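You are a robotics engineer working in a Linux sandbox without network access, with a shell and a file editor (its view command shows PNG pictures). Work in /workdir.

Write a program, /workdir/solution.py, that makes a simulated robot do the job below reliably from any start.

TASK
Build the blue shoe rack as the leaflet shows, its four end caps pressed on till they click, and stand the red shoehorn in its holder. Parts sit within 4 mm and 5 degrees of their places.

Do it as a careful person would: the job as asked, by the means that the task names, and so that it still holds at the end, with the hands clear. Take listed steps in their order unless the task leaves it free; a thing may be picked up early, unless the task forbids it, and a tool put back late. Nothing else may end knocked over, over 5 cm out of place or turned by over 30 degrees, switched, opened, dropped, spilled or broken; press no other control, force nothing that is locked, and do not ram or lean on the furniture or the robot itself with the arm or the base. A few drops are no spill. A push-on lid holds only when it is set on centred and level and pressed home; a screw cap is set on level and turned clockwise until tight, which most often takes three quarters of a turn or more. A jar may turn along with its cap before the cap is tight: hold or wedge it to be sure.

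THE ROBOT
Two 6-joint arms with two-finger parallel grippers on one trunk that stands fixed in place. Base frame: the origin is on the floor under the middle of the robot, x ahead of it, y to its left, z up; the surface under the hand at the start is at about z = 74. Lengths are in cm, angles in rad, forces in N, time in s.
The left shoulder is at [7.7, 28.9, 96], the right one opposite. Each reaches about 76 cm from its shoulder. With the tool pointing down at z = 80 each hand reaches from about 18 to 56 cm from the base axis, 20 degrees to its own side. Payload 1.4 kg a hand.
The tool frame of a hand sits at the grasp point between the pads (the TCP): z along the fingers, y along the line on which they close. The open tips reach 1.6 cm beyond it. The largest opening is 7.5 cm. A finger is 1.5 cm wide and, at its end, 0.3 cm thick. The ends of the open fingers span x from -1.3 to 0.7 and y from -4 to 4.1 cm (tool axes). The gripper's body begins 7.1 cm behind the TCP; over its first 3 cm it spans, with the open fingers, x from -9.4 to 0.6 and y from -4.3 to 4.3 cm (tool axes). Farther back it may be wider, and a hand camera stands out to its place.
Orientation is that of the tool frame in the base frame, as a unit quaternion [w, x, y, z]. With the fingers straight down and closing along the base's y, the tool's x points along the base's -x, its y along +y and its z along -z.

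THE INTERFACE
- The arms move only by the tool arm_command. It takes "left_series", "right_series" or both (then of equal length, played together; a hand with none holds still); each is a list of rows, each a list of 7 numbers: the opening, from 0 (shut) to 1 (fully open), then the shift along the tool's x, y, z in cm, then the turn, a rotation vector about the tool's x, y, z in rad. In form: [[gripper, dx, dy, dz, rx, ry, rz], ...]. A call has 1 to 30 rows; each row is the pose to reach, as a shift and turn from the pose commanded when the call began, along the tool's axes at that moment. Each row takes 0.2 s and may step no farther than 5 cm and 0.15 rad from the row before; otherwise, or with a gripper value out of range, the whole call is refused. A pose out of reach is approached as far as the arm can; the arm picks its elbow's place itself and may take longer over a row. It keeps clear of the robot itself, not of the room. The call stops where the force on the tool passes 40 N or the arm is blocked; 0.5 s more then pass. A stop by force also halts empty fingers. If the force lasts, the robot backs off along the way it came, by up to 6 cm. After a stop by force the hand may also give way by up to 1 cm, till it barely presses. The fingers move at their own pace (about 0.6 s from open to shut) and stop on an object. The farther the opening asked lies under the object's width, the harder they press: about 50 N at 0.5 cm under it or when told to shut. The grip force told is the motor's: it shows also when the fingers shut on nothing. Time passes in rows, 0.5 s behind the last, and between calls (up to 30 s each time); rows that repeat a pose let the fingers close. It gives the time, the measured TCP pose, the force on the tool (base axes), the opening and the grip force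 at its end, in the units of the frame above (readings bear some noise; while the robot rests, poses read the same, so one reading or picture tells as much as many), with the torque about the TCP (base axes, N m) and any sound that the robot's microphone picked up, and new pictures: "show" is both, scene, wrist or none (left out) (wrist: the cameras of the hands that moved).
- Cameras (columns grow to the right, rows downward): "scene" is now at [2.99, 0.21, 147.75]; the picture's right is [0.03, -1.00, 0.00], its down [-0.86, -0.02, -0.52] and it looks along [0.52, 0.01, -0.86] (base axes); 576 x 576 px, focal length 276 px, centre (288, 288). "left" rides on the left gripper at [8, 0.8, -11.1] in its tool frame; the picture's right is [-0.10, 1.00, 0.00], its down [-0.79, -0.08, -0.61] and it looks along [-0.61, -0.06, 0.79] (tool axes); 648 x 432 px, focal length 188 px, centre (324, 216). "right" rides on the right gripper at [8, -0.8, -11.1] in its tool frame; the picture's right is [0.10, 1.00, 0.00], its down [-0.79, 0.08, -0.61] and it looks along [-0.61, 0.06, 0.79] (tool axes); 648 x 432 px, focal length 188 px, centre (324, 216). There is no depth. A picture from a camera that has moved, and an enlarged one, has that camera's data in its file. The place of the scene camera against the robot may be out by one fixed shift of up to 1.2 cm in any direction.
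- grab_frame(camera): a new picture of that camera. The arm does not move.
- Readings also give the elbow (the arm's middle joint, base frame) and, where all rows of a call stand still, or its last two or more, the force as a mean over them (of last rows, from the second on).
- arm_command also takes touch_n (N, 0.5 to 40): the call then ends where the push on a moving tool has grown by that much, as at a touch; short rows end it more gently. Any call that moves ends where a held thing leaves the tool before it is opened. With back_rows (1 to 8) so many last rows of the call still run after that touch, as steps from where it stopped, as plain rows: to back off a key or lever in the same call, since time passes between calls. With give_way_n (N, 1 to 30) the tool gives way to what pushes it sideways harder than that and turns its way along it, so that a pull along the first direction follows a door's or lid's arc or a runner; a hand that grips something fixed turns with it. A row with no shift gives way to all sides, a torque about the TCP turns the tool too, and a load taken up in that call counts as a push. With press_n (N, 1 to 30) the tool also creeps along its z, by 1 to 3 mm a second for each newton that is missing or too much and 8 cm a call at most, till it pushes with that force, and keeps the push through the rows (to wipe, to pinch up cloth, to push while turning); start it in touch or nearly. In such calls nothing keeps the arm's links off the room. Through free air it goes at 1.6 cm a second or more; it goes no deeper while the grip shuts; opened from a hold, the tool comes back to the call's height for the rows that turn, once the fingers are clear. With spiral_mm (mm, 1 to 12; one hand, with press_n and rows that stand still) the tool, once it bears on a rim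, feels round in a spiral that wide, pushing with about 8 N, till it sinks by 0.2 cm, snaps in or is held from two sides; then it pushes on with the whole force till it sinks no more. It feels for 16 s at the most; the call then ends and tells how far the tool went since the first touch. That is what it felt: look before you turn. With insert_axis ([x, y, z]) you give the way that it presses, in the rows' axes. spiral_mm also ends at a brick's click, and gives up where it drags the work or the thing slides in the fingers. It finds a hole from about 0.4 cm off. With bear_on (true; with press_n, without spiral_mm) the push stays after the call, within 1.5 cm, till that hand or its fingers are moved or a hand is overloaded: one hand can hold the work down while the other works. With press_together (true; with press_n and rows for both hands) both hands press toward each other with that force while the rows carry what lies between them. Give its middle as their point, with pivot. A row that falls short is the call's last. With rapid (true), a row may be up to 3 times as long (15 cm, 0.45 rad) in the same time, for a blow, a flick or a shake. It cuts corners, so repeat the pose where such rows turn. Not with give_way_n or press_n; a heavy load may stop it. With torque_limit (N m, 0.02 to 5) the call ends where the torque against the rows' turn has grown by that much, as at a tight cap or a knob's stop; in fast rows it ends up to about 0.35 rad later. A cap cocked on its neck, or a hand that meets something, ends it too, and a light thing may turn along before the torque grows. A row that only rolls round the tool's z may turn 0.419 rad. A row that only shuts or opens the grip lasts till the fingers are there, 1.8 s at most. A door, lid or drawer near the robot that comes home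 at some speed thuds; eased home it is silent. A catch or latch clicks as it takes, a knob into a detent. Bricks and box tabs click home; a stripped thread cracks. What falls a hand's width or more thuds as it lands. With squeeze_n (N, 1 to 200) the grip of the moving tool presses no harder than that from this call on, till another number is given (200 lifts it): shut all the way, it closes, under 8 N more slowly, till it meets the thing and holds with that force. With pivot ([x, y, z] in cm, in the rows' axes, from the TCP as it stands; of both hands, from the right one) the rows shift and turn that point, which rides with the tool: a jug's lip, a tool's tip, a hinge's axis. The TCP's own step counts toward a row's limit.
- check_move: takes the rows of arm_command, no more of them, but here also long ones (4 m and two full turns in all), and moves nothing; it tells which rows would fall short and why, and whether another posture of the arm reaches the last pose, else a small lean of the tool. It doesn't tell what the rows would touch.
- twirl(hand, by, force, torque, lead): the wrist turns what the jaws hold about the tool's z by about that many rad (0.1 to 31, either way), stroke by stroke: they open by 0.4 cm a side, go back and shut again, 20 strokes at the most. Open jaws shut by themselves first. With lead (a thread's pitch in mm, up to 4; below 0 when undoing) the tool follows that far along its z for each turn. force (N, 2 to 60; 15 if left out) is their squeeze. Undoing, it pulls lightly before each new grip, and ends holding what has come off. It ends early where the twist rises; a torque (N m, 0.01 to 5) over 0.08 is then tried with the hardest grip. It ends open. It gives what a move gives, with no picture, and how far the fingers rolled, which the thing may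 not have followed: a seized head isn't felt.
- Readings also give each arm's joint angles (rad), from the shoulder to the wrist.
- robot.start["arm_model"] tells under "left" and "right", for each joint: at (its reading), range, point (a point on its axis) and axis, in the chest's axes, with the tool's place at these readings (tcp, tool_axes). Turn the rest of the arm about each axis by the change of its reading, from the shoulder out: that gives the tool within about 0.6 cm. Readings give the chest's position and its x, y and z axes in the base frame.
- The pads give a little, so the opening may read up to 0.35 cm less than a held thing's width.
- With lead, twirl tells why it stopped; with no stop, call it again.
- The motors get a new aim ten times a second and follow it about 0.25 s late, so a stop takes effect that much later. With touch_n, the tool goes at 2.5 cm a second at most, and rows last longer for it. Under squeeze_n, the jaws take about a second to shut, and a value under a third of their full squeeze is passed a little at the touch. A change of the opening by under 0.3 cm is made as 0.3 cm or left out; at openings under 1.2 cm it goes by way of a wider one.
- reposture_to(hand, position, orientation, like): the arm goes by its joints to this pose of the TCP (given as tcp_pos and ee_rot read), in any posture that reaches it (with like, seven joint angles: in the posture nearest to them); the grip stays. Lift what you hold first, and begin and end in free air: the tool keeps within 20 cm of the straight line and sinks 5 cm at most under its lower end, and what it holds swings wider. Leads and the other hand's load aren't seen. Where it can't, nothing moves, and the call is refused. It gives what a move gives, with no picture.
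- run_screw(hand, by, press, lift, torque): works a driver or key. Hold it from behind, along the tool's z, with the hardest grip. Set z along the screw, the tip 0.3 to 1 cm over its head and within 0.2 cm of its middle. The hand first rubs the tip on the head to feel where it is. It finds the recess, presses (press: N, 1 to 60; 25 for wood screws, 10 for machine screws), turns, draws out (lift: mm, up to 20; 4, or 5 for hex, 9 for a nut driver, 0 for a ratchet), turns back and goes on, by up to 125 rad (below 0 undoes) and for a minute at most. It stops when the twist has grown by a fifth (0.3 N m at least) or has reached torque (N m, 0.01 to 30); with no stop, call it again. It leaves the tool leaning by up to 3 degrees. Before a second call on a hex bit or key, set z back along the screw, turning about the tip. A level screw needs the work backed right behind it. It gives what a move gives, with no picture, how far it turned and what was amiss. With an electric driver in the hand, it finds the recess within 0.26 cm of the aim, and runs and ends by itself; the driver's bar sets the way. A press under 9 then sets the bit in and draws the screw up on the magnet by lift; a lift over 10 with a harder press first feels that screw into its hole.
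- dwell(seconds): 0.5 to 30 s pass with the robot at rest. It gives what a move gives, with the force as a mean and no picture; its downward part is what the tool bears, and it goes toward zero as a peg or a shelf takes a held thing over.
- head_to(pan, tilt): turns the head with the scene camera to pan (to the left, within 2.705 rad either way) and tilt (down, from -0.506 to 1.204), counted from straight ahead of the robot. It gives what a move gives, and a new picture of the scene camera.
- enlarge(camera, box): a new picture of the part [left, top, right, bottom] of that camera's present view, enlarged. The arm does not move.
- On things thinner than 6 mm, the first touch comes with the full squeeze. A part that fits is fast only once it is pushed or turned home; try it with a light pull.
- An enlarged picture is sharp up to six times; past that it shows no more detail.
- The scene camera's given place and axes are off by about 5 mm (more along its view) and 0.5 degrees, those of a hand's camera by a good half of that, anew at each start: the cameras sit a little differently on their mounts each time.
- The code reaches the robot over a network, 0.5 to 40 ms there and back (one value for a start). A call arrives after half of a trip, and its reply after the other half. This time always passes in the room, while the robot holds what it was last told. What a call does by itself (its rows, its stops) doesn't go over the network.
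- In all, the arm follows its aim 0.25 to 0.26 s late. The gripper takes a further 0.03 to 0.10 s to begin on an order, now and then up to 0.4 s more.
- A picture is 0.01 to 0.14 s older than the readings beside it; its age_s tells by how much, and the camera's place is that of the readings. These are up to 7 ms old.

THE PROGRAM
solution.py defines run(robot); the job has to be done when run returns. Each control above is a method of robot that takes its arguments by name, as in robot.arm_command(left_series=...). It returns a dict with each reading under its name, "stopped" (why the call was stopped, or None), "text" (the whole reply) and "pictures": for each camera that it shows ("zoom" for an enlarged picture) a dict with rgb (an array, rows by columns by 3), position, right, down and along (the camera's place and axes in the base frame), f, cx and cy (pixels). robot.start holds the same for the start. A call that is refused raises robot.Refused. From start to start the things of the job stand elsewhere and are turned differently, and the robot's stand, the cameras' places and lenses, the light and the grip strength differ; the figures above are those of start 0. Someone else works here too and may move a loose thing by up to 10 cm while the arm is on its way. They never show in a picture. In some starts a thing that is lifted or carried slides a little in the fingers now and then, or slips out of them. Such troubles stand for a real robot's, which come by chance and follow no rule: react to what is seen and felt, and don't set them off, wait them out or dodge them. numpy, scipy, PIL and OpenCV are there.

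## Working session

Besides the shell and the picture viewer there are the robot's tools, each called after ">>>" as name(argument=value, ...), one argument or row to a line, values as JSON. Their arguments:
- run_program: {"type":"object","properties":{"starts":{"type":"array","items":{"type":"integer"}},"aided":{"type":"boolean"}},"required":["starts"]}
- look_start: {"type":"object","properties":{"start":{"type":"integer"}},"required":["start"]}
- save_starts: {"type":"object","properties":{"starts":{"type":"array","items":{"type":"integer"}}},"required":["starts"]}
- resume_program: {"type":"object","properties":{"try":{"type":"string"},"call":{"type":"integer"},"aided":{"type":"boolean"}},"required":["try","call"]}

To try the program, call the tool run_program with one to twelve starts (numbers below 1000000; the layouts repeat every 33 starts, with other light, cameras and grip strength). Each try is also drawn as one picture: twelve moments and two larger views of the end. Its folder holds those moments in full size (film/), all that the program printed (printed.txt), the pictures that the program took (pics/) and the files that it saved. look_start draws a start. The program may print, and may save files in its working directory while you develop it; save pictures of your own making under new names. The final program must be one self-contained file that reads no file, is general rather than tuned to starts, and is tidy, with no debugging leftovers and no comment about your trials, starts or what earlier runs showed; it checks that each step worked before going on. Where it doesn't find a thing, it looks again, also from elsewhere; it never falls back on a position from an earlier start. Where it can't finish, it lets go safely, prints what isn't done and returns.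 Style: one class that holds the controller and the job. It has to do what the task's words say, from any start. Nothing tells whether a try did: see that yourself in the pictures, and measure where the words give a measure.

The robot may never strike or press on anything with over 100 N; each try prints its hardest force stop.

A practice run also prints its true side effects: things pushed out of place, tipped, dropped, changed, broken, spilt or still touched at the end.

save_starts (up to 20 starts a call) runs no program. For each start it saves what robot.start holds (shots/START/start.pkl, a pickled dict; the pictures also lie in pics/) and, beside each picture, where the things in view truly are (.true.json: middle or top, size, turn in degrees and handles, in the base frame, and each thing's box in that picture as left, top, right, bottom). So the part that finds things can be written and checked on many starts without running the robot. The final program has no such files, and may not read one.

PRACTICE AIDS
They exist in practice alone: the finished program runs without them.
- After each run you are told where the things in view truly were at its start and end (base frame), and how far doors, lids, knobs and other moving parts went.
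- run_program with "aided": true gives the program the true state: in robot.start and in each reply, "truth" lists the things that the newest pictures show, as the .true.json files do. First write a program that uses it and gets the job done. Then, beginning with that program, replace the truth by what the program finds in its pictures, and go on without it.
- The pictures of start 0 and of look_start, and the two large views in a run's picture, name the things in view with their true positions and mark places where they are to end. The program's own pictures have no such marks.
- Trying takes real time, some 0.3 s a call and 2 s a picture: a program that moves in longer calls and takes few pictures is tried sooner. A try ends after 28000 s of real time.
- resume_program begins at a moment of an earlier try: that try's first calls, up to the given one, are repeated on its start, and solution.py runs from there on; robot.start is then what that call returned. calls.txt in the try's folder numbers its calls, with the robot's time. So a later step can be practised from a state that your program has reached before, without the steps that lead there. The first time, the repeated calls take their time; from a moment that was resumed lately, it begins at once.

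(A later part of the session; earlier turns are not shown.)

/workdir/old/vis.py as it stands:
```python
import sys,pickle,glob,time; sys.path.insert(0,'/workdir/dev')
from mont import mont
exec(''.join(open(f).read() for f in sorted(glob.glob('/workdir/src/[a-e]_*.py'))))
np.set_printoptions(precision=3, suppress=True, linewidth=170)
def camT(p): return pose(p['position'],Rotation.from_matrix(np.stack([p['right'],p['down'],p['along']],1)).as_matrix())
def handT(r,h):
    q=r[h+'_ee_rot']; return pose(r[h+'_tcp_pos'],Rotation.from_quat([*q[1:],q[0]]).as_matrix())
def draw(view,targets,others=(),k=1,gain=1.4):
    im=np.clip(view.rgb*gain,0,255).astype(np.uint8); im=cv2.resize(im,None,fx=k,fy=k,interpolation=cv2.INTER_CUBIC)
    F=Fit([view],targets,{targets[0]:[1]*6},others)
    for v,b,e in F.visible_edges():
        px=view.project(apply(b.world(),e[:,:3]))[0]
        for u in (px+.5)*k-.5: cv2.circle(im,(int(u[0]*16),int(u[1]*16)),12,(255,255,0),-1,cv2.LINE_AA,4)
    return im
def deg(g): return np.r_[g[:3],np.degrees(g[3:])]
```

```bash
cd /workdir && ls . src dev runs && cat src/a_geom.py src/b_shapes.py
```

```text
.:
all.py
dev
old
pics
runs
shots
solution.py
src
start0

dev:
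base.py
cal.pkl
dims.py
exp.py
kin_fit.py
mont.py
rect.py
t1.py
t10.py
t2.py
t3.py
t4.py
t5.py
t6.py
t7.py
t8.py
t9.py
vis.py

runs:
002_start1
003_start1
004_start3
005_start3
006_start3
007_start1
007_start3
008_start3
009_start0
009_start10
009_start12
009_start15
009_start16
009_start17
009_start2
009_start4
009_start6
009_start7
009_start8
009_start9

src:
a_geom.py
b_shapes.py
c_fit.py
d_kin.py
"""Builds the blue shoe rack of the leaflet and stands the shoehorn in its holder.

Every part is found by fitting its outline to the camera pictures, and is steered to its seat by
what the cameras see. Lengths are in cm, angles in rad, poses are 4 x 4 matrices.
"""
import itertools
from collections import namedtuple

import cv2
import numpy as np
from scipy import ndimage
from scipy.linalg import block_diag
from scipy.sparse import csgraph, csr_matrix
from scipy.spatial import ConvexHull
from scipy.spatial.transform import Rotation

TABLE = 74.0
UP = np.array([0.0, 0.0, 1.0])


# ---------------------------------------------------------------- poses

def turn(vector):
    return Rotation.from_rotvec(vector).as_matrix()


def spin(axis, angle):
    """Turns about a coordinate axis, for an array of angles."""
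    angle = np.asarray(angle, float)
    R = np.zeros(angle.shape + (3, 3))
    i, j = (axis + 1) % 3, (axis + 2) % 3
    R[..., axis, axis] = 1
    R[..., i, i] = R[..., j, j] = np.cos(angle)
    R[..., j, i], R[..., i, j] = np.sin(angle), -np.sin(angle)
    return R


def pose(place=(0, 0, 0), axes=np.eye(3)):
    place = np.asarray(place, float)
    T = np.zeros(np.broadcast_shapes(place.shape[:-1], axes.shape[:-2]) + (4, 4))
    T[..., :3, :3], T[..., :3, 3], T[..., 3, 3] = axes, place, 1
    return T


def turned(axis, angle):
    return pose(axes=spin(axis, angle))


def flat(x, y, z, yaw=0.0):
    return pose(np.stack(np.broadcast_arrays(x, y, z), -1), spin(2, yaw))


def inv(T):
    return np.linalg.inv(T)


def apply(T, points):
    """Points in the frame of pose T (or of each of many poses), taken to the frame that T is in."""
    points = np.asarray(points, float)
    return points @ np.swapaxes(T[..., :3, :3], -1, -2) + (T[:3, 3] if T.ndim == 2 else T[..., None, :3, 3])


def step(twist):
    return pose(twist[..., :3], turn(twist[..., 3:]))


def gap(A, B):
    """The shift and turn from pose A to pose B, in A's axes."""
    D = inv(A) @ B
    return np.concatenate([D[..., :3, 3], Rotation.from_matrix(D[..., :3, :3]).as_rotvec()], -1)


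def adjoint(T):
    """Takes small shifts and turns of the frame T to the frame that T is in."""
    R = T[:3, :3]
    return np.block([[R, np.cross(T[:3, 3], R.T).T], [np.zeros((3, 3)), R]])


def shifted(T, by):
    return pose(T[..., :3, 3] + by, T[..., :3, :3])


def raised(T, by):
    return shifted(T, np.multiply.outer(by, UP))


def yaw_of(T):
    return np.arctan2(T[..., 1, 0], T[..., 0, 0])


def wrap(angle):
    return (angle + np.pi) % (2 * np.pi) - np.pi


def size(v):
    return np.linalg.norm(v, axis=-1)


def unit(v):
    return np.asarray(v, float) / np.maximum(size(v), 1e-9)[..., None]


def tool(place, yaw=0.0, tilt=0.0):
    """A tool pose with the fingers down, leaning by tilt toward the heading yaw, closing across it."""
    return pose(place, spin(2, yaw) @ spin(1, -np.asarray(tilt)) @ np.diag([-1.0, 1.0, -1.0]))


def degrees(first, last, by):
    return np.radians(np.arange(first, last + by / 2, by))

# ---------------------------------------------------------------- shapes

def corners(low, high):
    return np.array(list(itertools.product(*zip(low, high))), float)


def prism(z0, z1, radius, sides=12):
    a = np.arange(sides) * 2 * np.pi / sides
    return np.array([[radius * np.cos(t), radius * np.sin(t), z] for z in (z0, z1) for t in a])


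def faces(points):
    """The planes that bound the convex hull of the points."""
    return np.unique(np.round(ConvexHull(points).equations, 5), axis=0)


class Shape:
    """A rigid thing: its colour, the edges that pictures show of it, and the blocks that it fills.

    boxes, rods (along z) and solids hide what is behind them; boxes, rods, rings and lines give edges.
    """

    def __init__(self, colour, blocks=(), boxes=(), rods=(), rings=(), lines=(), solids=(), spacing=0.3):
        self.colour, self.spacing, self.rods = colour, spacing, list(rods)
        self.blocks, self.boxes = (np.array(b, float).reshape(-1, 2, 3) for b in (blocks, boxes))
        self.solids = [corners(*box) for box in self.boxes] + [np.array(s, float) for s in solids]
        self.solids += [prism(z0, z1, 0.97 * radius) for z0, z1, radius in rods]
        self.planes = [faces(solid) for solid in self.solids]
        self.hull = np.vstack(self.solids)
        self.middle = (self.hull.min(0) + self.hull.max(0)) / 2
        self.radius = size(self.hull - self.middle).max()
        found = [self.box_edges(box) for box in self.boxes]
        found += [self.line(*ends) for ends in lines] + [self.ring(*ring) for ring in rings]
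        self.edges = np.vstack(found + [np.zeros((0, 6))])
        self.edges = self.edges[np.unique(np.round(self.edges[:, :3], 2), axis=0, return_index=True)[1]]
        self.balls = np.vstack([self.balls_in(*block) for block in self.blocks] + [np.zeros((0, 4))])

    @staticmethod
    def balls_in(low, high):
        """Balls (x, y, z, radius) that fill a block."""
        radius = (high - low).min() / 2
        rows = [np.linspace(a + radius, b - radius, int(np.ceil((b - a - 2 * radius) / max(radius, 1.2) - 1e-6)) + 1)
                for a, b in zip(low, high)]
        return np.array([(*centre, radius) for centre in itertools.product(*rows)])

    def line(self, a, b):
        a, b = np.array(a, float), np.array(b, float)
        n = max(1, int(np.linalg.norm(b - a) / self.spacing))
        points = a + np.outer((np.arange(n) + 0.5) / n, b - a)
        return np.hstack([points, np.tile(unit(b - a), (n, 1))])

    def ring(self, x, y, z, radius):
        a = np.linspace(0, 2 * np.pi, max(12, int(10 * radius / self.spacing)), endpoint=False)
        return np.stack([x + radius * np.cos(a), y + radius * np.sin(a), z + 0 * a, -np.sin(a), np.cos(a), 0 * a], 1)

    def box_edges(self, box):
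        """Those stretches of a box's edges that are edges of the whole shape."""
        found = []
        for a, b in itertools.combinations(corners(*box), 2):
            if np.count_nonzero(a != b) == 1:
                edge, (u, v) = self.line(a, b), np.eye(3)[a == b] * 0.02
                probes = edge[:, None, None, :3] + np.array([u + v, u - v, v - u, -u - v])[:, None]
                inside = ((probes > self.boxes[:, 0]) & (probes < self.boxes[:, 1])).all(3).any(2)
                found.append(edge[inside.sum(1) % 2 == 1])
        return np.vstack(found)

    def outline(self, eye):
        """Points and directions of all edges, with the rods' flanks as seen from the eye."""
        found, reach, heading = [self.edges], np.hypot(*eye[:2]), np.arctan2(eye[1], eye[0])
        for z0, z1, radius in self.rods:
            for side in (-1, 1) if reach > 1.3 * radius else ():
                a = heading + side * np.arccos(radius / reach)
                x, y = radius * np.cos(a), radius * np.sin(a)
                found.append(self.line((x, y, z0), (x, y, z1)))
        return np.vstack(found)


def notched_bar(x, inward, size):
    """The boxes of a bar along y at x whose four notches open upward and toward inward."""
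    half, length, height = size
    back, front = sorted((x, x - half * inward)), sorted((x, x + half * inward))
    ends = [-length] + [y + side * 0.7 for y in NOTCHES for side in (-1, 1)] + [length]
    floor = height - NOTCH_DEPTH
    boxes = [[(back[0], -length, 0), (back[1], length, height)], [(front[0], -length, 0), (front[1], length, floor)]]
    return boxes + [[(front[0], a, floor), (front[1], b, height)] for a, b in zip(ends[::2], ends[1::2])]


def rectangle(x0, x1, y0, y1, z):
    loop = [(x0, y0, z), (x1, y0, z), (x1, y1, z), (x0, y1, z)]
    return list(zip(loop, loop[1:] + loop[:1]))


def column(z0, z1, radius):
    return [(-radius, -radius, z0), (radius, radius, z1)]


def chain(points):
    return list(zip(points, points[1:]))


def comb(x):
    """The boxes of one of the two combs in which the rails come."""
    ends = [-12.56] + [y + side * 0.775 for y in TRAY_SLOTS for side in (-1, 1)] + [12.56]
    teeth = [[(x - 0.775, a, 1.35), (x + 0.775, b, 2.08)] for a, b in zip(ends[::2], ends[1::2])]
    return teeth + [[(x - 0.775, -12.56, 0), (x + 0.775, 12.56, 1.35)]]


def horn_shape():
    """A square stem that flares into a thin blade, hollow toward +x."""
    rim = [(0, 0.88, -0.39, 0.39), (4.93, 0.88, -0.39, 0.39), (8.0, 1.35, 0.05, 0.5), (11.08, 1.78, 0.35, 0.6),
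           (13.66, 1.8, 0.36, 0.61), (14.6, 1.47, 0.16, 0.41), (14.98, 0.68, -0.17, 0.08)]
    rails = [[(row[face], side * row[1], row[0]) for row in rim] for face in (2, 3) for side in (-1, 1)]
    lines = [line for rail in rails for line in chain(rail)] + rectangle(-0.39, 0.39, -0.88, 0.88, 0)
    lines += [(rails[k][-1], rails[k + 1][-1]) for k in (0, 2)]
    solids = [[rail[k] for rail in rails for k in (n, n + 1)] for n in range(len(rim) - 1)]
    return Shape("red", [[(-0.39, -0.88, 0), (0.39, 0.88, 7)], [(-0.35, -1.8, 7), (0.55, 1.8, 15)]],
                 lines=lines, solids=solids)


def finger_shape(side):
    slices = [(1.65, -0.6, 0.28), (0.3, -1.8, 0.45), (-0.9, -3.0, 0.85), (-5, -9.3, 2.9), (-6.3, -9.3, 2.9)]
    solids = [[(x, side * y, z) for z, back, thick in part for x in (0.7, back) for y in (0, thick)]
              for part in (slices[:3], slices[2:])]
    outline = [(0.99, 1.29, -3.3), (0.61, 0.745, -0.9), (0.78, 0.4, 0.3), (0.65, 0.277, 1.6), (0.65, 0, 1.6),
               (-0.43, 0, 1.6), (-1.62, 0, 0.3), (-2.39, 0, -0.9), (-3.6, 0, -2.8)]
    return Shape("grey", solids=solids, lines=chain([(x, side * y, z) for x, y, z in outline]), spacing=0.12)


NOTCHES = (-6.0, -2.0, 2.0, 6.0)
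SPAN, PITCH, SLOT = 13.5, 9.8, (15.75, -4.0)
FOOT_TOP, FRAME_TOP, NOTCH_DEPTH, FLOOR = 3.44, 2.59, 1.28, 0.6
POST_LENGTH, SHOULDER, RAIL_HALF, RAIL_RADIUS, CAP_HEIGHT = 19.1, 14.97, 13.35, 0.65, 2.08
TRAY_SLOTS = (np.arange(8) - 3.5) * 3.1
STAND_SLOTS = (np.arange(5) - 2) * 4.7
HOLES = [(x, y) for x in (-SPAN, SPAN) for y in (-PITCH, PITCH)]

CROSSBARS = [[(1.28 - SPAN, y - 1.06, 0), (SPAN - 1.28, y + 1.06, 1.0)] for y in (-PITCH, PITCH)]
HOLDER = [(SPAN + 1.28, -5.57, 0), (16.66, -2.43, FOOT_TOP - 0.03)]
FOOT = Shape("blue", [[(x - 1.28, -11.16, 0), (x + 1.28, 11.16, FOOT_TOP)] for x in (-SPAN, SPAN)] + CROSSBARS + [HOLDER],
             boxes=notched_bar(SPAN, -1, (1.28, 11.16, FOOT_TOP)) + notched_bar(-SPAN, 1, (1.28, 11.16, FOOT_TOP))
             + CROSSBARS + [HOLDER], rings=[(x, y, FOOT_TOP, 0.83) for x, y in HOLES],
             lines=rectangle(SLOT[0] - 0.46, SLOT[0] + 0.46, SLOT[1] - 0.96, SLOT[1] + 0.96, FOOT_TOP))
FRAME = Shape("blue", [(-1.295, -11.2, 0), (1.295, 11.2, FRAME_TOP)], boxes=notched_bar(0, -1, (1.295, 11.2, FRAME_TOP)),
              rings=[(0, y, z, 0.645) for y in (-PITCH, PITCH) for z in (0, FRAME_TOP)])
RAIL = Shape("grey", column(-RAIL_HALF, RAIL_HALF, RAIL_RADIUS), rods=[(-RAIL_HALF, RAIL_HALF, RAIL_RADIUS)],
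             rings=[(0, 0, z, RAIL_RADIUS) for z in (-RAIL_HALF, RAIL_HALF)])
POST = Shape("grey", [column(0, SHOULDER, 0.78), column(SHOULDER, POST_LENGTH, 0.61)],
             rods=[(0, SHOULDER, 0.78), (SHOULDER, POST_LENGTH - 0.25, 0.61)],
             rings=[(0, 0, 0, 0.78), (0, 0, SHOULDER, 0.78), (0, 0, POST_LENGTH, 0.38)])
CAP = Shape("blue", column(0, CAP_HEIGHT, 1.0), rods=[(0, 1.76, 1.0)], spacing=0.15,
            rings=[(0, 0, 0, 1.0), (0, 0, 1.76, 1.0), (0, 0, CAP_HEIGHT, 0.695)],
            solids=[np.vstack([prism(0, 1.76, 0.97), prism(0, CAP_HEIGHT, 0.67)])])
HORN = horn_shape()
TRAY_BARS = [[(-8.725, a, 0), (8.725, b, 0.85)] for a, b in ((-12.56, -11.18), (11.18, 12.56))]
TRAY = Shape("wood", [[(x - 0.775, -12.56, 0), (x + 0.775, 12.56, 2.08)] for x in (-9.5, 9.5)] + TRAY_BARS,
             boxes=comb(-9.5) + comb(9.5) + TRAY_BARS)
STAND_BOX = [(-11.4, -2.4, 0), (11.4, 2.4, 2.97)]
STAND = Shape("wood", STAND_BOX, boxes=STAND_BOX)
HAND = Shape("grey", solids=[corners((-9.4, -4.4, -8.4), (0.8, 4.4, -6.0)), prism(-18, -8, 3.0) - [4.4, 0, 0]])
FINGERS = [finger_shape(side) for side in (-1, 1)]
```

```bash
cd /workdir && cat src/c_fit.py
```

```text
# ---------------------------------------------------------------- fitting shapes to pictures

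class Body:
    """A pose relative to a parent (or to the room), with the shape that rides on it."""

    def __init__(self, T, shape=None, parent=None):
        self.T, self.shape, self.parent, self.slots = T, shape, parent, None

    def world(self):
        return self.parent.world() @ self.T if self.parent else self.T

    def middle(self):
        return apply(self.world(), self.shape.middle)

    def lineage(self):
        return [self] + (self.parent.lineage() if self.parent else [])

    def put(self, T, parent=None):
        """Sets the pose in the room, and what the body moves with from now on."""
        self.T, self.parent = inv(parent.world()) @ T if parent else T, parent

    def basis(self):
        """How the pose moves with the body's estimated numbers."""
        return np.eye(6)

    def nudge(self, by):
        self.T = self.T @ step(by)


class Belief:
    """The joint covariance of all that is estimated: the poses of things and cameras, and the arms' errors."""

    def __init__(self):
        self.P, self.bodies = np.zeros((0, 0)), []

    def add(self, body, spread=(0,) * 6):
        body.slots = len(self.P) + np.arange(len(spread))
        self.P = block_diag(self.P, np.diag(np.square(spread)))
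        self.bodies.append(body)
        return body

    def fade(self, slots, kept):
        self.P[slots] *= kept
        self.P[:, slots] *= kept

    def doubt(self, body, spread, frame=None, afresh=False):
        """Adds doubt of three shifts and three turns, in the axes of frame or else level about the body's middle."""
        slots = body.slots[-6:]
        if afresh:
            self.fade(slots, 0)
        A = adjoint(inv(body.world()) @ (pose(body.middle()) if frame is None else frame)) * spread
        self.P[np.ix_(slots, slots)] += A @ A.T

    def basis(self, bodies):
        G = np.zeros((6 * len(bodies), len(self.P)))
        for k, body in enumerate(bodies):
            G[6 * k:6 * k + 6, body.slots] = body.basis()
        return G

    def update(self, G, spread, offset, information):
        gain = self.P @ G.T
        change = gain @ np.linalg.solve(spread, offset)
        self.P -= gain @ np.linalg.solve(np.eye(len(G)) + information @ spread, information) @ gain.T
        self.P = (self.P + self.P.T) / 2
        for body in self.bodies:
            body.nudge(change[body.slots])


class View:
    """A picture, the body of the camera that took it, and the bodies and balls that may block its sight."""

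    def __init__(self, picture, camera, solids=(), balls=np.zeros((0, 4))):
        self.camera, self.solids, self.balls, self.f = camera, list(solids), balls, float(picture["f"])
        self.centre = np.array([picture["cx"], picture["cy"]], float) - 0.5
        self.rgb = cv2.GaussianBlur(np.asarray(picture["rgb"], np.float32), (0, 0), 0.7)
        self.size = np.array(self.rgb.shape[1::-1])
        self.balanced = self.rgb / self.grey_cast()
        self.maps = {}

    def grey_cast(self):
        pixels = self.rgb[::4, ::4].reshape(-1, 3) + 1
        tint = pixels / pixels.mean(1, keepdims=True)
        grey = (np.ptp(tint, axis=1) < 0.45) & (tint[:, 2] < 1.1) & (pixels.mean(1) > 0.5 * pixels.mean())
        return np.median(tint[grey], axis=0).astype(np.float32) if grey.sum() > 50 else np.ones(3, np.float32)

    def colour(self, name):
        """How much each pixel has of a colour: about 0 for none and 1 for the full colour."""
        if name not in self.maps:
            r, g, b = np.moveaxis(self.balanced, 2, 0)
            total = r + g + b + 25
            if name == "blue":
                self.maps[name] = (b - r) / total / 0.3
            elif name == "red":
                self.maps[name] = (r - 2 * g + b) / total / 0.4
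            elif name == "wood":
                self.maps[name] = (np.minimum(r - b, 2.5 * (g - b))) / total / 0.2
            else:
                self.maps[name] = np.log(total) / 0.7
        return self.maps[name]

    def project(self, points):
        local = apply(inv(self.camera.world()), points)
        depth = np.maximum(local[..., 2], 0.5)
        return self.centre + self.f * local[..., :2] / depth[..., None], local[..., 2]

    def rays(self, pixels):
        local = np.concatenate([(np.asarray(pixels, float) - self.centre) / self.f, np.ones(np.shape(pixels)[:-1] + (1,))], -1)
        return unit(local @ self.camera.world()[:3, :3].T)

    def on_level(self, pixels, z):
        eye, rays = self.camera.world()[:3, 3], self.rays(pixels)
        return eye + rays * ((z - eye[2]) / np.minimum(rays[..., 2:], -1e-3))

    def shows(self, pixels, border=3):
        return ((pixels > border) & (pixels < self.size - 1 - border)).all(-1)

    @staticmethod
    def sample(image, pixels):
        grid = np.ascontiguousarray(pixels, np.float32).reshape(len(pixels), -1, 2)
        found = cv2.remap(image, grid, None, cv2.INTER_LINEAR, borderMode=cv2.BORDER_REPLICATE)
        return found.reshape(pixels.shape[:-1] + image.shape[2:])

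    def edge_maps(self, name, blur):
        """The strength of a colour's edges for six directions, widened by blur pixels."""
        if (name, blur) not in self.maps:
            image = cv2.GaussianBlur(self.colour(name), (0, 0), max(0.6, 0.3 * blur))
            scale = max(1.0, 0.4 * blur) / 8
            gx, gy = cv2.Sobel(image, cv2.CV_32F, 1, 0, scale=scale), cv2.Sobel(image, cv2.CV_32F, 0, 1, scale=scale)
            size = np.hypot(gx, gy) + 1e-6
            strength = np.tanh(size / 0.1)
            self.maps[name, blur] = np.stack([
                cv2.GaussianBlur(strength * (((gx * np.cos(a) + gy * np.sin(a)) / size) ** 4 - 0.2), (0, 0), blur)
                for a in np.arange(6, dtype=np.float32) * np.float32(np.pi / 6)])
        return self.maps[name, blur]

    def silhouette(self, bodies, border=0):
        """The pixels that the bodies cover, and those within a border of cm round them."""
        mask = np.zeros(self.rgb.shape[:2], np.uint8)
        for body in bodies:
            for solid in body.shape.solids:
                pixels, depth = self.project(apply(body.world(), solid))
                if depth.min() > 1:
                    outline = cv2.convexHull(np.rint(pixels).astype(np.int32))
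                    cv2.fillConvexPoly(mask, outline, 1)
                    cv2.polylines(mask, [outline], True, 1, max(1, int(2 * border * self.f / depth.mean())))
        return mask > 0


def hidden(eye, points, bodies, balls):
    """Which points have one of the balls, or a solid of the bodies, between them and the eye."""
    rays, far = unit(points - eye), size(points - eye)

    def behind(centres, radii):
        along = np.clip(rays @ (centres - eye).T, 0, far[:, None])
        return (size(centres - eye) ** 2 - 2 * along * (rays @ (centres - eye).T) + along ** 2 < radii ** 2).any(1)

    covered = behind(balls[:, :3], balls[:, 3])
    for body in bodies:
        near = np.flatnonzero(behind(body.middle()[None], body.shape.radius) & ~covered)
        back = inv(body.world())
        start, way = apply(back, eye), (rays[near] * (far[near, None] - 0.12)) @ back[:3, :3].T
        for planes in body.shape.planes if len(near) else ():
            height, slope = planes[:, :3] @ start + planes[:, 3] + 0.002, way @ planes[:, :3].T
            at = -height / np.where(np.abs(slope) < 1e-9, 1e-9, slope)
            covered[near] |= np.where(slope < 0, at, 0).max(1) < np.where(slope >= 0, at, 1).min(1).clip(max=1)
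    return covered


class Fit:
    """Moves bodies and cameras, within their doubt, until the targets' edges lie on edges in the pictures."""
    MODEL_ERROR = np.array([0.008, 0.008, 0.008, 0.0004, 0.0004, 0.0004])
    rng = np.random.default_rng(0)

    def __init__(self, belief, views, targets):
        self.belief, self.views, self.targets = belief, views, targets
        nodes = [node for body in targets + [view.camera for view in views] for node in body.lineage()]
        self.free = [node for node in dict.fromkeys(nodes) if node.slots is not None]
        self.prior = [body.T for body in self.free]
        self.basis = belief.basis(self.free)
        self.spread = self.basis @ belief.P @ self.basis.T + np.diag(np.tile(self.MODEL_ERROR ** 2, len(self.free)))
        self.stiffness, self.information = np.linalg.inv(self.spread), 0 * self.spread
        self.matched = self.seen = 0

    def offset(self):
        return np.concatenate([gap(T, body.T) for T, body in zip(self.prior, self.free)])

    def move(self, by):
        for k, body in enumerate(self.free):
            body.T = body.T @ step(by[6 * k:6 * k + 6])

    def undo(self):
        for T, body in zip(self.prior, self.free):
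            body.T = T

    def accept(self):
        offset = self.offset()
        self.undo()
        self.belief.update(self.basis, self.spread, offset, self.information)

    def share(self):
        """The share of the visible edge points that lie on an edge in the pictures."""
        return self.matched / max(self.seen, 12)

    def visible_edges(self):
        for view in self.views:
            eye = view.camera.world()[:3, 3]
            for body in self.targets:
                T = body.world()
                edges = body.shape.outline(apply(inv(T), eye))
                pixels, depth = view.project(apply(T, edges[:, :3]))
                edges = edges[view.shows(pixels) & (depth > 2)]
                points = apply(T, edges[:, :3])
                across = size(np.cross(unit(points - eye), edges[:, 3:] @ T[:3, :3].T))
                solids = dict.fromkeys(view.solids + [body]) if view.solids else ()
                edges = edges[~hidden(eye, points, solids, view.balls) & (across > 0.2)]
                if len(edges):
                    yield view, body, edges

    def linearise(self, view, body, edges):
        """Pixels, image normals and depths of edge points, and how the pixels move with the free poses."""
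        T, C = body.world(), view.camera.world()
        points = apply(T, edges[:, :3])
        pixels, depth = view.project(points)
        slope = (view.f * C[:3, :2].T - (pixels - view.centre)[:, :, None] * C[:3, 2]) / depth[:, None, None]
        along = unit(np.einsum("nij,nj->ni", slope, edges[:, 3:] @ T[:3, :3].T))
        motion = np.zeros((len(points), 2, len(self.spread)))
        for k, node in enumerate(self.free):
            sign = (node in body.lineage()) - (node in view.camera.lineage())
            if sign:
                N = node.world()
                lever = np.cross((points - N[:3, 3])[:, None], slope)
                motion[:, :, 6 * k:6 * k + 6] = sign * np.concatenate([slope @ N[:3, :3], lever @ N[:3, :3]], 2)
        return pixels, along[:, ::-1] * [-1, 1], depth, motion

    def search(self):
        """A coarse random search over the free poses, on ever sharper edge maps."""
        mean, covariance = -self.offset(), self.spread
        for _ in range(6):
            sets = []
            for view, body, edges in self.visible_edges():
                pixels, normals, _, motion = self.linearise(view, body, edges[self.rng.permutation(len(edges))[:200]])
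                width = np.sqrt(((motion @ covariance) * motion).sum((1, 2)).mean())
                sets.append((view, body, pixels, normals, motion, width))
            if all(width < 2 for *_, width in sets):
                break
            trials = self.rng.multivariate_normal(mean, covariance, 1500, method="eigh").astype(np.float32)
            trials[0] = 0
            away = trials + self.offset()
            score = -0.3 * ((away @ self.stiffness) * away).sum(1)
            for view, body, pixels, normals, motion, width in sets:
                blur = 1.5 if width < 7 else 3 if width < 16 else 6
                moves = trials @ motion.reshape(-1, len(mean)).T.astype(np.float32)
                at = np.clip(np.rint(pixels + moves.reshape(len(trials), -1, 2)), 0, view.size - 1).astype(int)
                way = np.rint(np.arctan2(normals[:, 1], normals[:, 0]) / (np.pi / 6)).astype(int) % 6
                score += view.edge_maps(body.shape.colour, blur)[way, at[..., 1], at[..., 0]].sum(1) * max(1, blur / 2)
            best = trials[np.argsort(-score)[:40]]
            centre = best[:8].mean(0)
            self.move(centre)
            mean, covariance = 0 * mean, 1.5 * (best - centre).T @ (best - centre) / len(best) + 0.02 * covariance
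        return self

    @staticmethod
    def nearby_edges(view, colour, pixels, normals, reach):
        """For each point, the offsets along its normal and the strengths of the three best edges."""
        offsets = np.arange(-reach - 1, reach + 1.01, 0.5)
        grid = pixels[:, None] + offsets[None, :, None] * normals[:, None]
        along = normals[:, None, ::-1] * [-1, 1]
        profile = sum(view.sample(view.rgb, grid + s * along) for s in (-1, 0, 1)) / 3
        change = np.linalg.norm(profile[:, 2:] - profile[:, :-2], axis=2)
        level = np.linalg.norm(profile[:, 1:-1], axis=2) + 40
        left, mid, right = change[:, :-2], change[:, 1:-1], change[:, 2:]
        strength = np.where((mid > left) & (mid >= right) & view.shows(grid[:, 2:-2], 1), mid / level[:, 1:-1], 0)
        if colour != "grey":
            tint = ndimage.maximum_filter1d(view.sample(view.colour(colour), grid), 9, axis=1)
            strength = strength * np.clip(4 * tint[:, 2:-2] - 0.8, 0, 1)
        where = offsets[2:-2] + 0.25 * (left - right) / np.minimum(left - 2 * mid + right, -1e-6)
        best = np.argsort(-strength, axis=1)[:, :3]
        return np.take_along_axis(where, best, 1), np.take_along_axis(strength, best, 1)

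    def refine(self):
        for reach in (5, 3, 2.5):
            sets = []
            for view, body, edges in self.visible_edges():
                pixels, normals, depth, motion = self.linearise(view, body, edges)
                scale = view.f / depth
                wide = reach * max(1.0, np.median(scale) / 20)
                where, strength = self.nearby_edges(view, body.shape.colour, pixels, normals, np.ceil(wide))
                noise = np.hypot(0.4, 0.025 * scale)
                sets.append((np.einsum("ni,nik->nk", normals, motion), where, strength, noise, wide + 0 * noise))
            if not sets:
                self.matched = self.seen = 0
                break
            J, where, strength, noise, wide = (np.concatenate(column) for column in zip(*sets))
            trust = np.clip((strength - 0.015) / 0.05, 0, 1) * np.sqrt(strength / (strength[:, :1] + 1e-9))
            pull, by = self.stiffness @ self.offset(), np.zeros(len(self.spread))
            for share in (0.5, 0.35, 0.25, 0.15, 0, 0):
                miss = where - (J @ by)[:, None]
                weights = trust / (1 + (miss / np.maximum(1.5 * noise, share * wide)[:, None]) ** 2) ** 2
                pick = weights.argmax(1)[:, None]
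                weight = 0.25 * weights.max(1) / noise ** 2
                self.information = J.T @ (J * weight[:, None])
                wanted = J.T @ (weight * np.take_along_axis(where, pick, 1)[:, 0])
                by = np.linalg.solve(self.information + self.stiffness, wanted - pull)
            self.move(by)
            good = ((np.abs(where - (J @ by)[:, None]) < 2.2 * noise[:, None]) & (strength > 0.025)).any(1)
            self.matched, self.seen = int(good.sum()), len(good)
        return self
```

```bash
cd /workdir && cat src/d_kin.py dev/vis.py dev/mont.py
```

```text
# ---------------------------------------------------------------- the arms

class Arm(Body):
    """One arm: its kinematics, the errors of its readings as learnt so far, and the true pose T of its tool.

    The joints are base turn, shoulder, elbow, wrist pitch, wrist swing and roll. The errors are a shift and turn
    of the base, joint offsets, the joints' sag under weight, a shift and turn of the tool, and a passing rest.
    """
    UPPER, FORE, WRIST, TIP = 26.4, np.array([-6.0, 0, 24.5]), 7.2, np.array([4.4, 0, 16.8])
    BASE, JOINTS, SAG, TOOL, REST = (slice(k, k + 6) for k in range(0, 30, 6))
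    SPREAD = np.array([[0.3, 0.3, 0.3, 0.008, 0.008, 0.008], [0.035] * 6, [0, 0.003, 0.003, 0.008, 0.008, 0.008],
                       [0.25, 0.25, 0.25, 0.015, 0.015, 0.015], [0.1, 0.1, 0.1, 0.003, 0.003, 0.003]]).ravel()
    STRIDE = np.array([45.0, 45, 40, 26, 22, 12])

    def __init__(self, side, model):
        super().__init__(np.eye(4), HAND)
        self.side, self.sign = side, 1 if side == "right" else -1
        self.base = np.array([6.0, -30.0 * self.sign, 96.0])
        self.low, self.high = np.delete(np.array(model["range"]), 2, 0).T
        self.errors = np.zeros(30)
        self.errors[self.SAG] = 0, 0, 0, 0.014, 0.014, 0.014
        self.fingers = [Body(np.eye(4), shape, self) for shape in FINGERS]
        self.camera = Body(np.eye(4), parent=self)
        self.read, self.width, self.opening, self.force, self.held = np.eye(4), 0.0, 7.5, np.zeros(3), None

    def links(self, q):
        """Tool poses, and the points and axes of the joints, for joint angles of shape (..., 6)."""
        q, s = np.asarray(q, float), self.sign
        A = spin(2, s * q[..., 0])
        shoulder = self.base + 2 * A[..., 0]
        elbow = shoulder + self.UPPER * (A @ spin(1, q[..., 1]))[..., 2]
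        wrist = elbow + A @ spin(1, q[..., 1] + q[..., 2]) @ self.FORE
        W = A @ spin(1, q[..., 1:4].sum(-1))
        swing = wrist + self.WRIST * W[..., 2]
        R = W @ spin(0, s * (q[..., 4] - np.pi / 2)) @ spin(2, s * q[..., 5])
        points = np.stack([self.base + 0 * shoulder, shoulder, elbow, wrist, swing, swing], -2)
        axes = np.stack([s * A[..., 2], A[..., 1], A[..., 1], A[..., 1], s * W[..., 0], s * R[..., 2]], -2)
        return pose(swing + R @ self.TIP, R), points, axes

    def forward(self, q):
        return self.links(q)[0]

    def inverse(self, T):
        """Joint angles for tool poses of shape (..., 4, 4), and how far they keep from their limits."""
        R, s = T[..., :3, :3], self.sign
        swing = T[..., :3, 3] - R @ self.TIP - self.base
        heading = np.arctan2(swing[..., 1], swing[..., 0])
        local = spin(2, -heading) @ R
        lean = -np.arcsin(np.clip(local[..., 1, 2], -1, 1))
        pitch = np.arctan2(local[..., 0, 2], local[..., 2, 2]) % (2 * np.pi)
        rest = spin(0, -lean) @ spin(1, -pitch) @ local
        out = np.hypot(swing[..., 0], swing[..., 1]) - 2 - self.WRIST * np.sin(pitch)
        up = swing[..., 2] - self.WRIST * np.cos(pitch)
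        fore = np.linalg.norm(self.FORE)
        cosine = (out ** 2 + up ** 2 - self.UPPER ** 2 - fore ** 2) / (2 * self.UPPER * fore)
        bend = np.arccos(np.clip(cosine, -1, 1))
        shoulder = np.arctan2(out, up) - np.arctan2(fore * np.sin(bend), self.UPPER + fore * np.cos(bend))
        elbow = bend - np.arctan2(self.FORE[0], self.FORE[2])
        q = np.stack([s * heading, shoulder, elbow, pitch - shoulder - elbow, np.pi / 2 + s * lean,
                      s * np.arctan2(rest[..., 1, 0], rest[..., 0, 0])], -1)
        room = np.minimum(q - self.low, self.high - q).min(-1)
        return q, np.minimum(room, np.where(cosine < 1, bend - 0.25, 0.75 - cosine))


    def weight_torques(self, q):
        T, points, axes = self.links(q)
        hand = T[..., :3, 3] + T[..., :3, :3] @ [-4.4, 0, -10]
        shoulder, elbow, wrist, swing = np.moveaxis(points[..., 1:5, :], -2, 0)
        masses = [(1.5, (shoulder + elbow) / 2, 2), (1.0, (elbow + wrist) / 2, 3), (0.45, wrist, 4), (0.4, swing, 5),
                  (0.7, hand, 6)]
        return sum((axes * np.cross(place[..., None, :] - points, -0.098 * mass * UP)).sum(-1) * (np.arange(6) < joints)
                   for mass, place, joints in masses)

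    def joint_errors(self, q):
        return self.errors[self.JOINTS] + self.errors[self.SAG] * self.weight_torques(q)

    def end_errors(self):
        return (pose(self.base) @ step(self.errors[self.BASE]) @ pose(-self.base),
                step(self.errors[self.TOOL]) @ step(self.errors[self.REST]))

    def true_pose(self, read):
        q, (before, after) = self.inverse(read)[0], self.end_errors()
        return before @ self.forward(q + self.joint_errors(q)) @ inv(self.forward(q)) @ read @ after

    def read_pose(self, T):
        """What the readings show when the tool truly is at the poses T."""
        before, after = self.end_errors()
        q = self.inverse(inv(before) @ T @ inv(after))[0]
        return self.forward(q - self.joint_errors(q - self.joint_errors(q)))

    def basis(self):
        q = self.inverse(self.read)[0]
        T, points, axes = self.links(q)
        joints = np.hstack([np.cross(axes, T[:3, 3] - points) @ T[:3, :3], axes @ T[:3, :3]]).T
        return np.hstack([adjoint(inv(T) @ pose(self.base)), joints, joints * self.weight_torques(q), np.eye(6), np.eye(6)])

    def nudge(self, by):
        wanted = self.T @ step(self.basis() @ by)
        self.errors += by
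        self.errors[self.REST] += gap(self.true_pose(self.read), wanted)
        self.T = self.true_pose(self.read)

    def take_readings(self, reply, belief):
        w, *xyz = reply[self.side + "_ee_rot"]
        read = pose(reply[self.side + "_tcp_pos"], Rotation.from_quat([*xyz, w]).as_matrix())
        moved = gap(self.read, read)
        way = size(moved[:3]) / 40 + size(moved[3:]) / 1.5
        if way > 0.002:
            kept, slots = np.exp(-way), self.slots[self.REST]
            self.errors[self.REST] *= kept
            belief.fade(slots, kept)
            belief.P[slots, slots] += (1 - kept ** 2) * self.SPREAD[self.REST] ** 2 + (0.15 * self.SPREAD[self.REST]) ** 2
        self.read, self.T = read, self.true_pose(read)
        self.width, self.force = reply[self.side + "_gripper_width"], np.array(reply[self.side + "_contact_force"])
        for side, finger in zip((-1, 1), self.fingers):
            finger.T = pose((0, side * self.width / 2, 0))

    def joints(self):
        return self.inverse(self.T)[0]

    @staticmethod
    def finger_balls(opening):
        """Balls (x, y, z, radius) in the tool's frame that fill the fingers."""
        slices = [(1.5, -0.6, 0.3), (0.9, -1.2, 0.38), (0.3, -1.8, 0.48), (-0.5, -2.7, 0.72), (-1.5, -3.9, 1.1),
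                  (-2.7, -5.7, 1.7), (-4.0, -7.7, 2.3), (-5.3, -9.3, 2.9)]
        return np.array([(x, side * (opening + thick) / 2, z, thick / 2) for z, back, thick in slices for side in (-1, 1)
                         for x in np.linspace(0.7 - thick / 2, back + thick / 2, 3 if z > 0.5 else 5)])

    def body_balls(self, q):
        """The centres, for joint angles of shape (n, 6), and the radii of balls that fill the hand and the arm."""
        T, points, axes = self.links(q)
        hand = np.array([(x, y, -7.3, 1.9) for x in (-0.7, -4.3, -7.9) for y in (-3, 0, 3)]
                        + [(-4.4, 0, -11, 3.1), (-4.4, 0, -14.5, 3.1), (8.3, -0.8 * self.sign, -11.4, 1.5)]
                        + [(x, 0, -11.6, 1.1) for x in (0, 2, 4, 6)])
        shoulder, elbow, wrist, swing = np.moveaxis(points[:, 1:5], 1, 0)
        links = [swing, swing - 4.2 * self.sign * axes[:, 4], wrist] + [wrist + k / 5 * (elbow - wrist) for k in range(1, 6)]
        links += [elbow + k / 4 * (shoulder - elbow) for k in (1, 2)]
        return np.concatenate([apply(T, hand[:, :3]), np.stack(links, 1)], 1), np.r_[hand[:, 3], 4.2, 3.8, [5.0] * 8]

    def balls(self):
        """Balls (x, y, z, radius) in the room that fill the arm as it stands."""
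        (centres, radii), fingers = self.body_balls(self.joints()[None]), self.finger_balls(self.width)
        return np.vstack([np.c_[centres[0], radii], np.c_[apply(self.T, fingers[:, :3]), fingers[:, 3]]])
import sys,pickle,glob,time,json; sys.path.insert(0,'/workdir/dev')
from mont import mont
exec(compile(''.join(open(f).read() for f in sorted(glob.glob('/workdir/src/[a-z]_*.py'))),'all.py','exec'))
open('/workdir/all.py','w').write(''.join(open(f).read() for f in sorted(glob.glob('/workdir/src/[a-z]_*.py'))))
np.set_printoptions(precision=3, suppress=True, linewidth=170)
def camT(p): return pose(p['position'],Rotation.from_matrix(np.stack([p['right'],p['down'],p['along']],1)).as_matrix())
def handT(r,h):
    q=r[h+'_ee_rot']; return pose(r[h+'_tcp_pos'],Rotation.from_quat([*q[1:],q[0]]).as_matrix())
def draw(view,targets,k=1,gain=1.4):
    im=np.clip(view.rgb*gain,0,255).astype(np.uint8); im=cv2.resize(im,None,fx=k,fy=k,interpolation=cv2.INTER_CUBIC)
    F=Fit.__new__(Fit); F.views,F.targets=[view],targets
    for v,b,e in F.visible_edges():
        px=view.project(apply(b.world(),e[:,:3]))[0]
        for u in (px+.5)*k-.5: cv2.circle(im,(int(u[0]*16),int(u[1]*16)),10,(255,255,0),-1,cv2.LINE_AA,4)
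    return im
def deg(g): return np.r_[g[:3],np.degrees(g[3:])]
import sys,pickle,cv2,numpy as np
def mont(ims,cols=2,out='pics/t.png',size=None):
    H=max(i.shape[0] for i in ims); W=max(i.shape[1] for i in ims)
    ims=[np.pad(i,((0,H-i.shape[0]),(0,W-i.shape[1]),(0,0))) for i in ims]
    while len(ims)%cols: ims.append(np.zeros_like(ims[0]))
    m=np.vstack([np.hstack(ims[i:i+cols]) for i in range(0,len(ims),cols)])
    if size: m=cv2.resize(m,None,fx=size,fy=size,interpolation=cv2.INTER_AREA)
    cv2.imwrite('/workdir/'+out,m[...,::-1])
if __name__=='__main__':
    L=pickle.load(open(sys.argv[1],'rb'))
    if len(sys.argv)==2: print([(i,l['tag'],l['cam']) for i,l in enumerate(L)])
    else: mont([L[int(i)]['pic']['rgb'] for i in sys.argv[3:]],int(sys.argv[2]))
```

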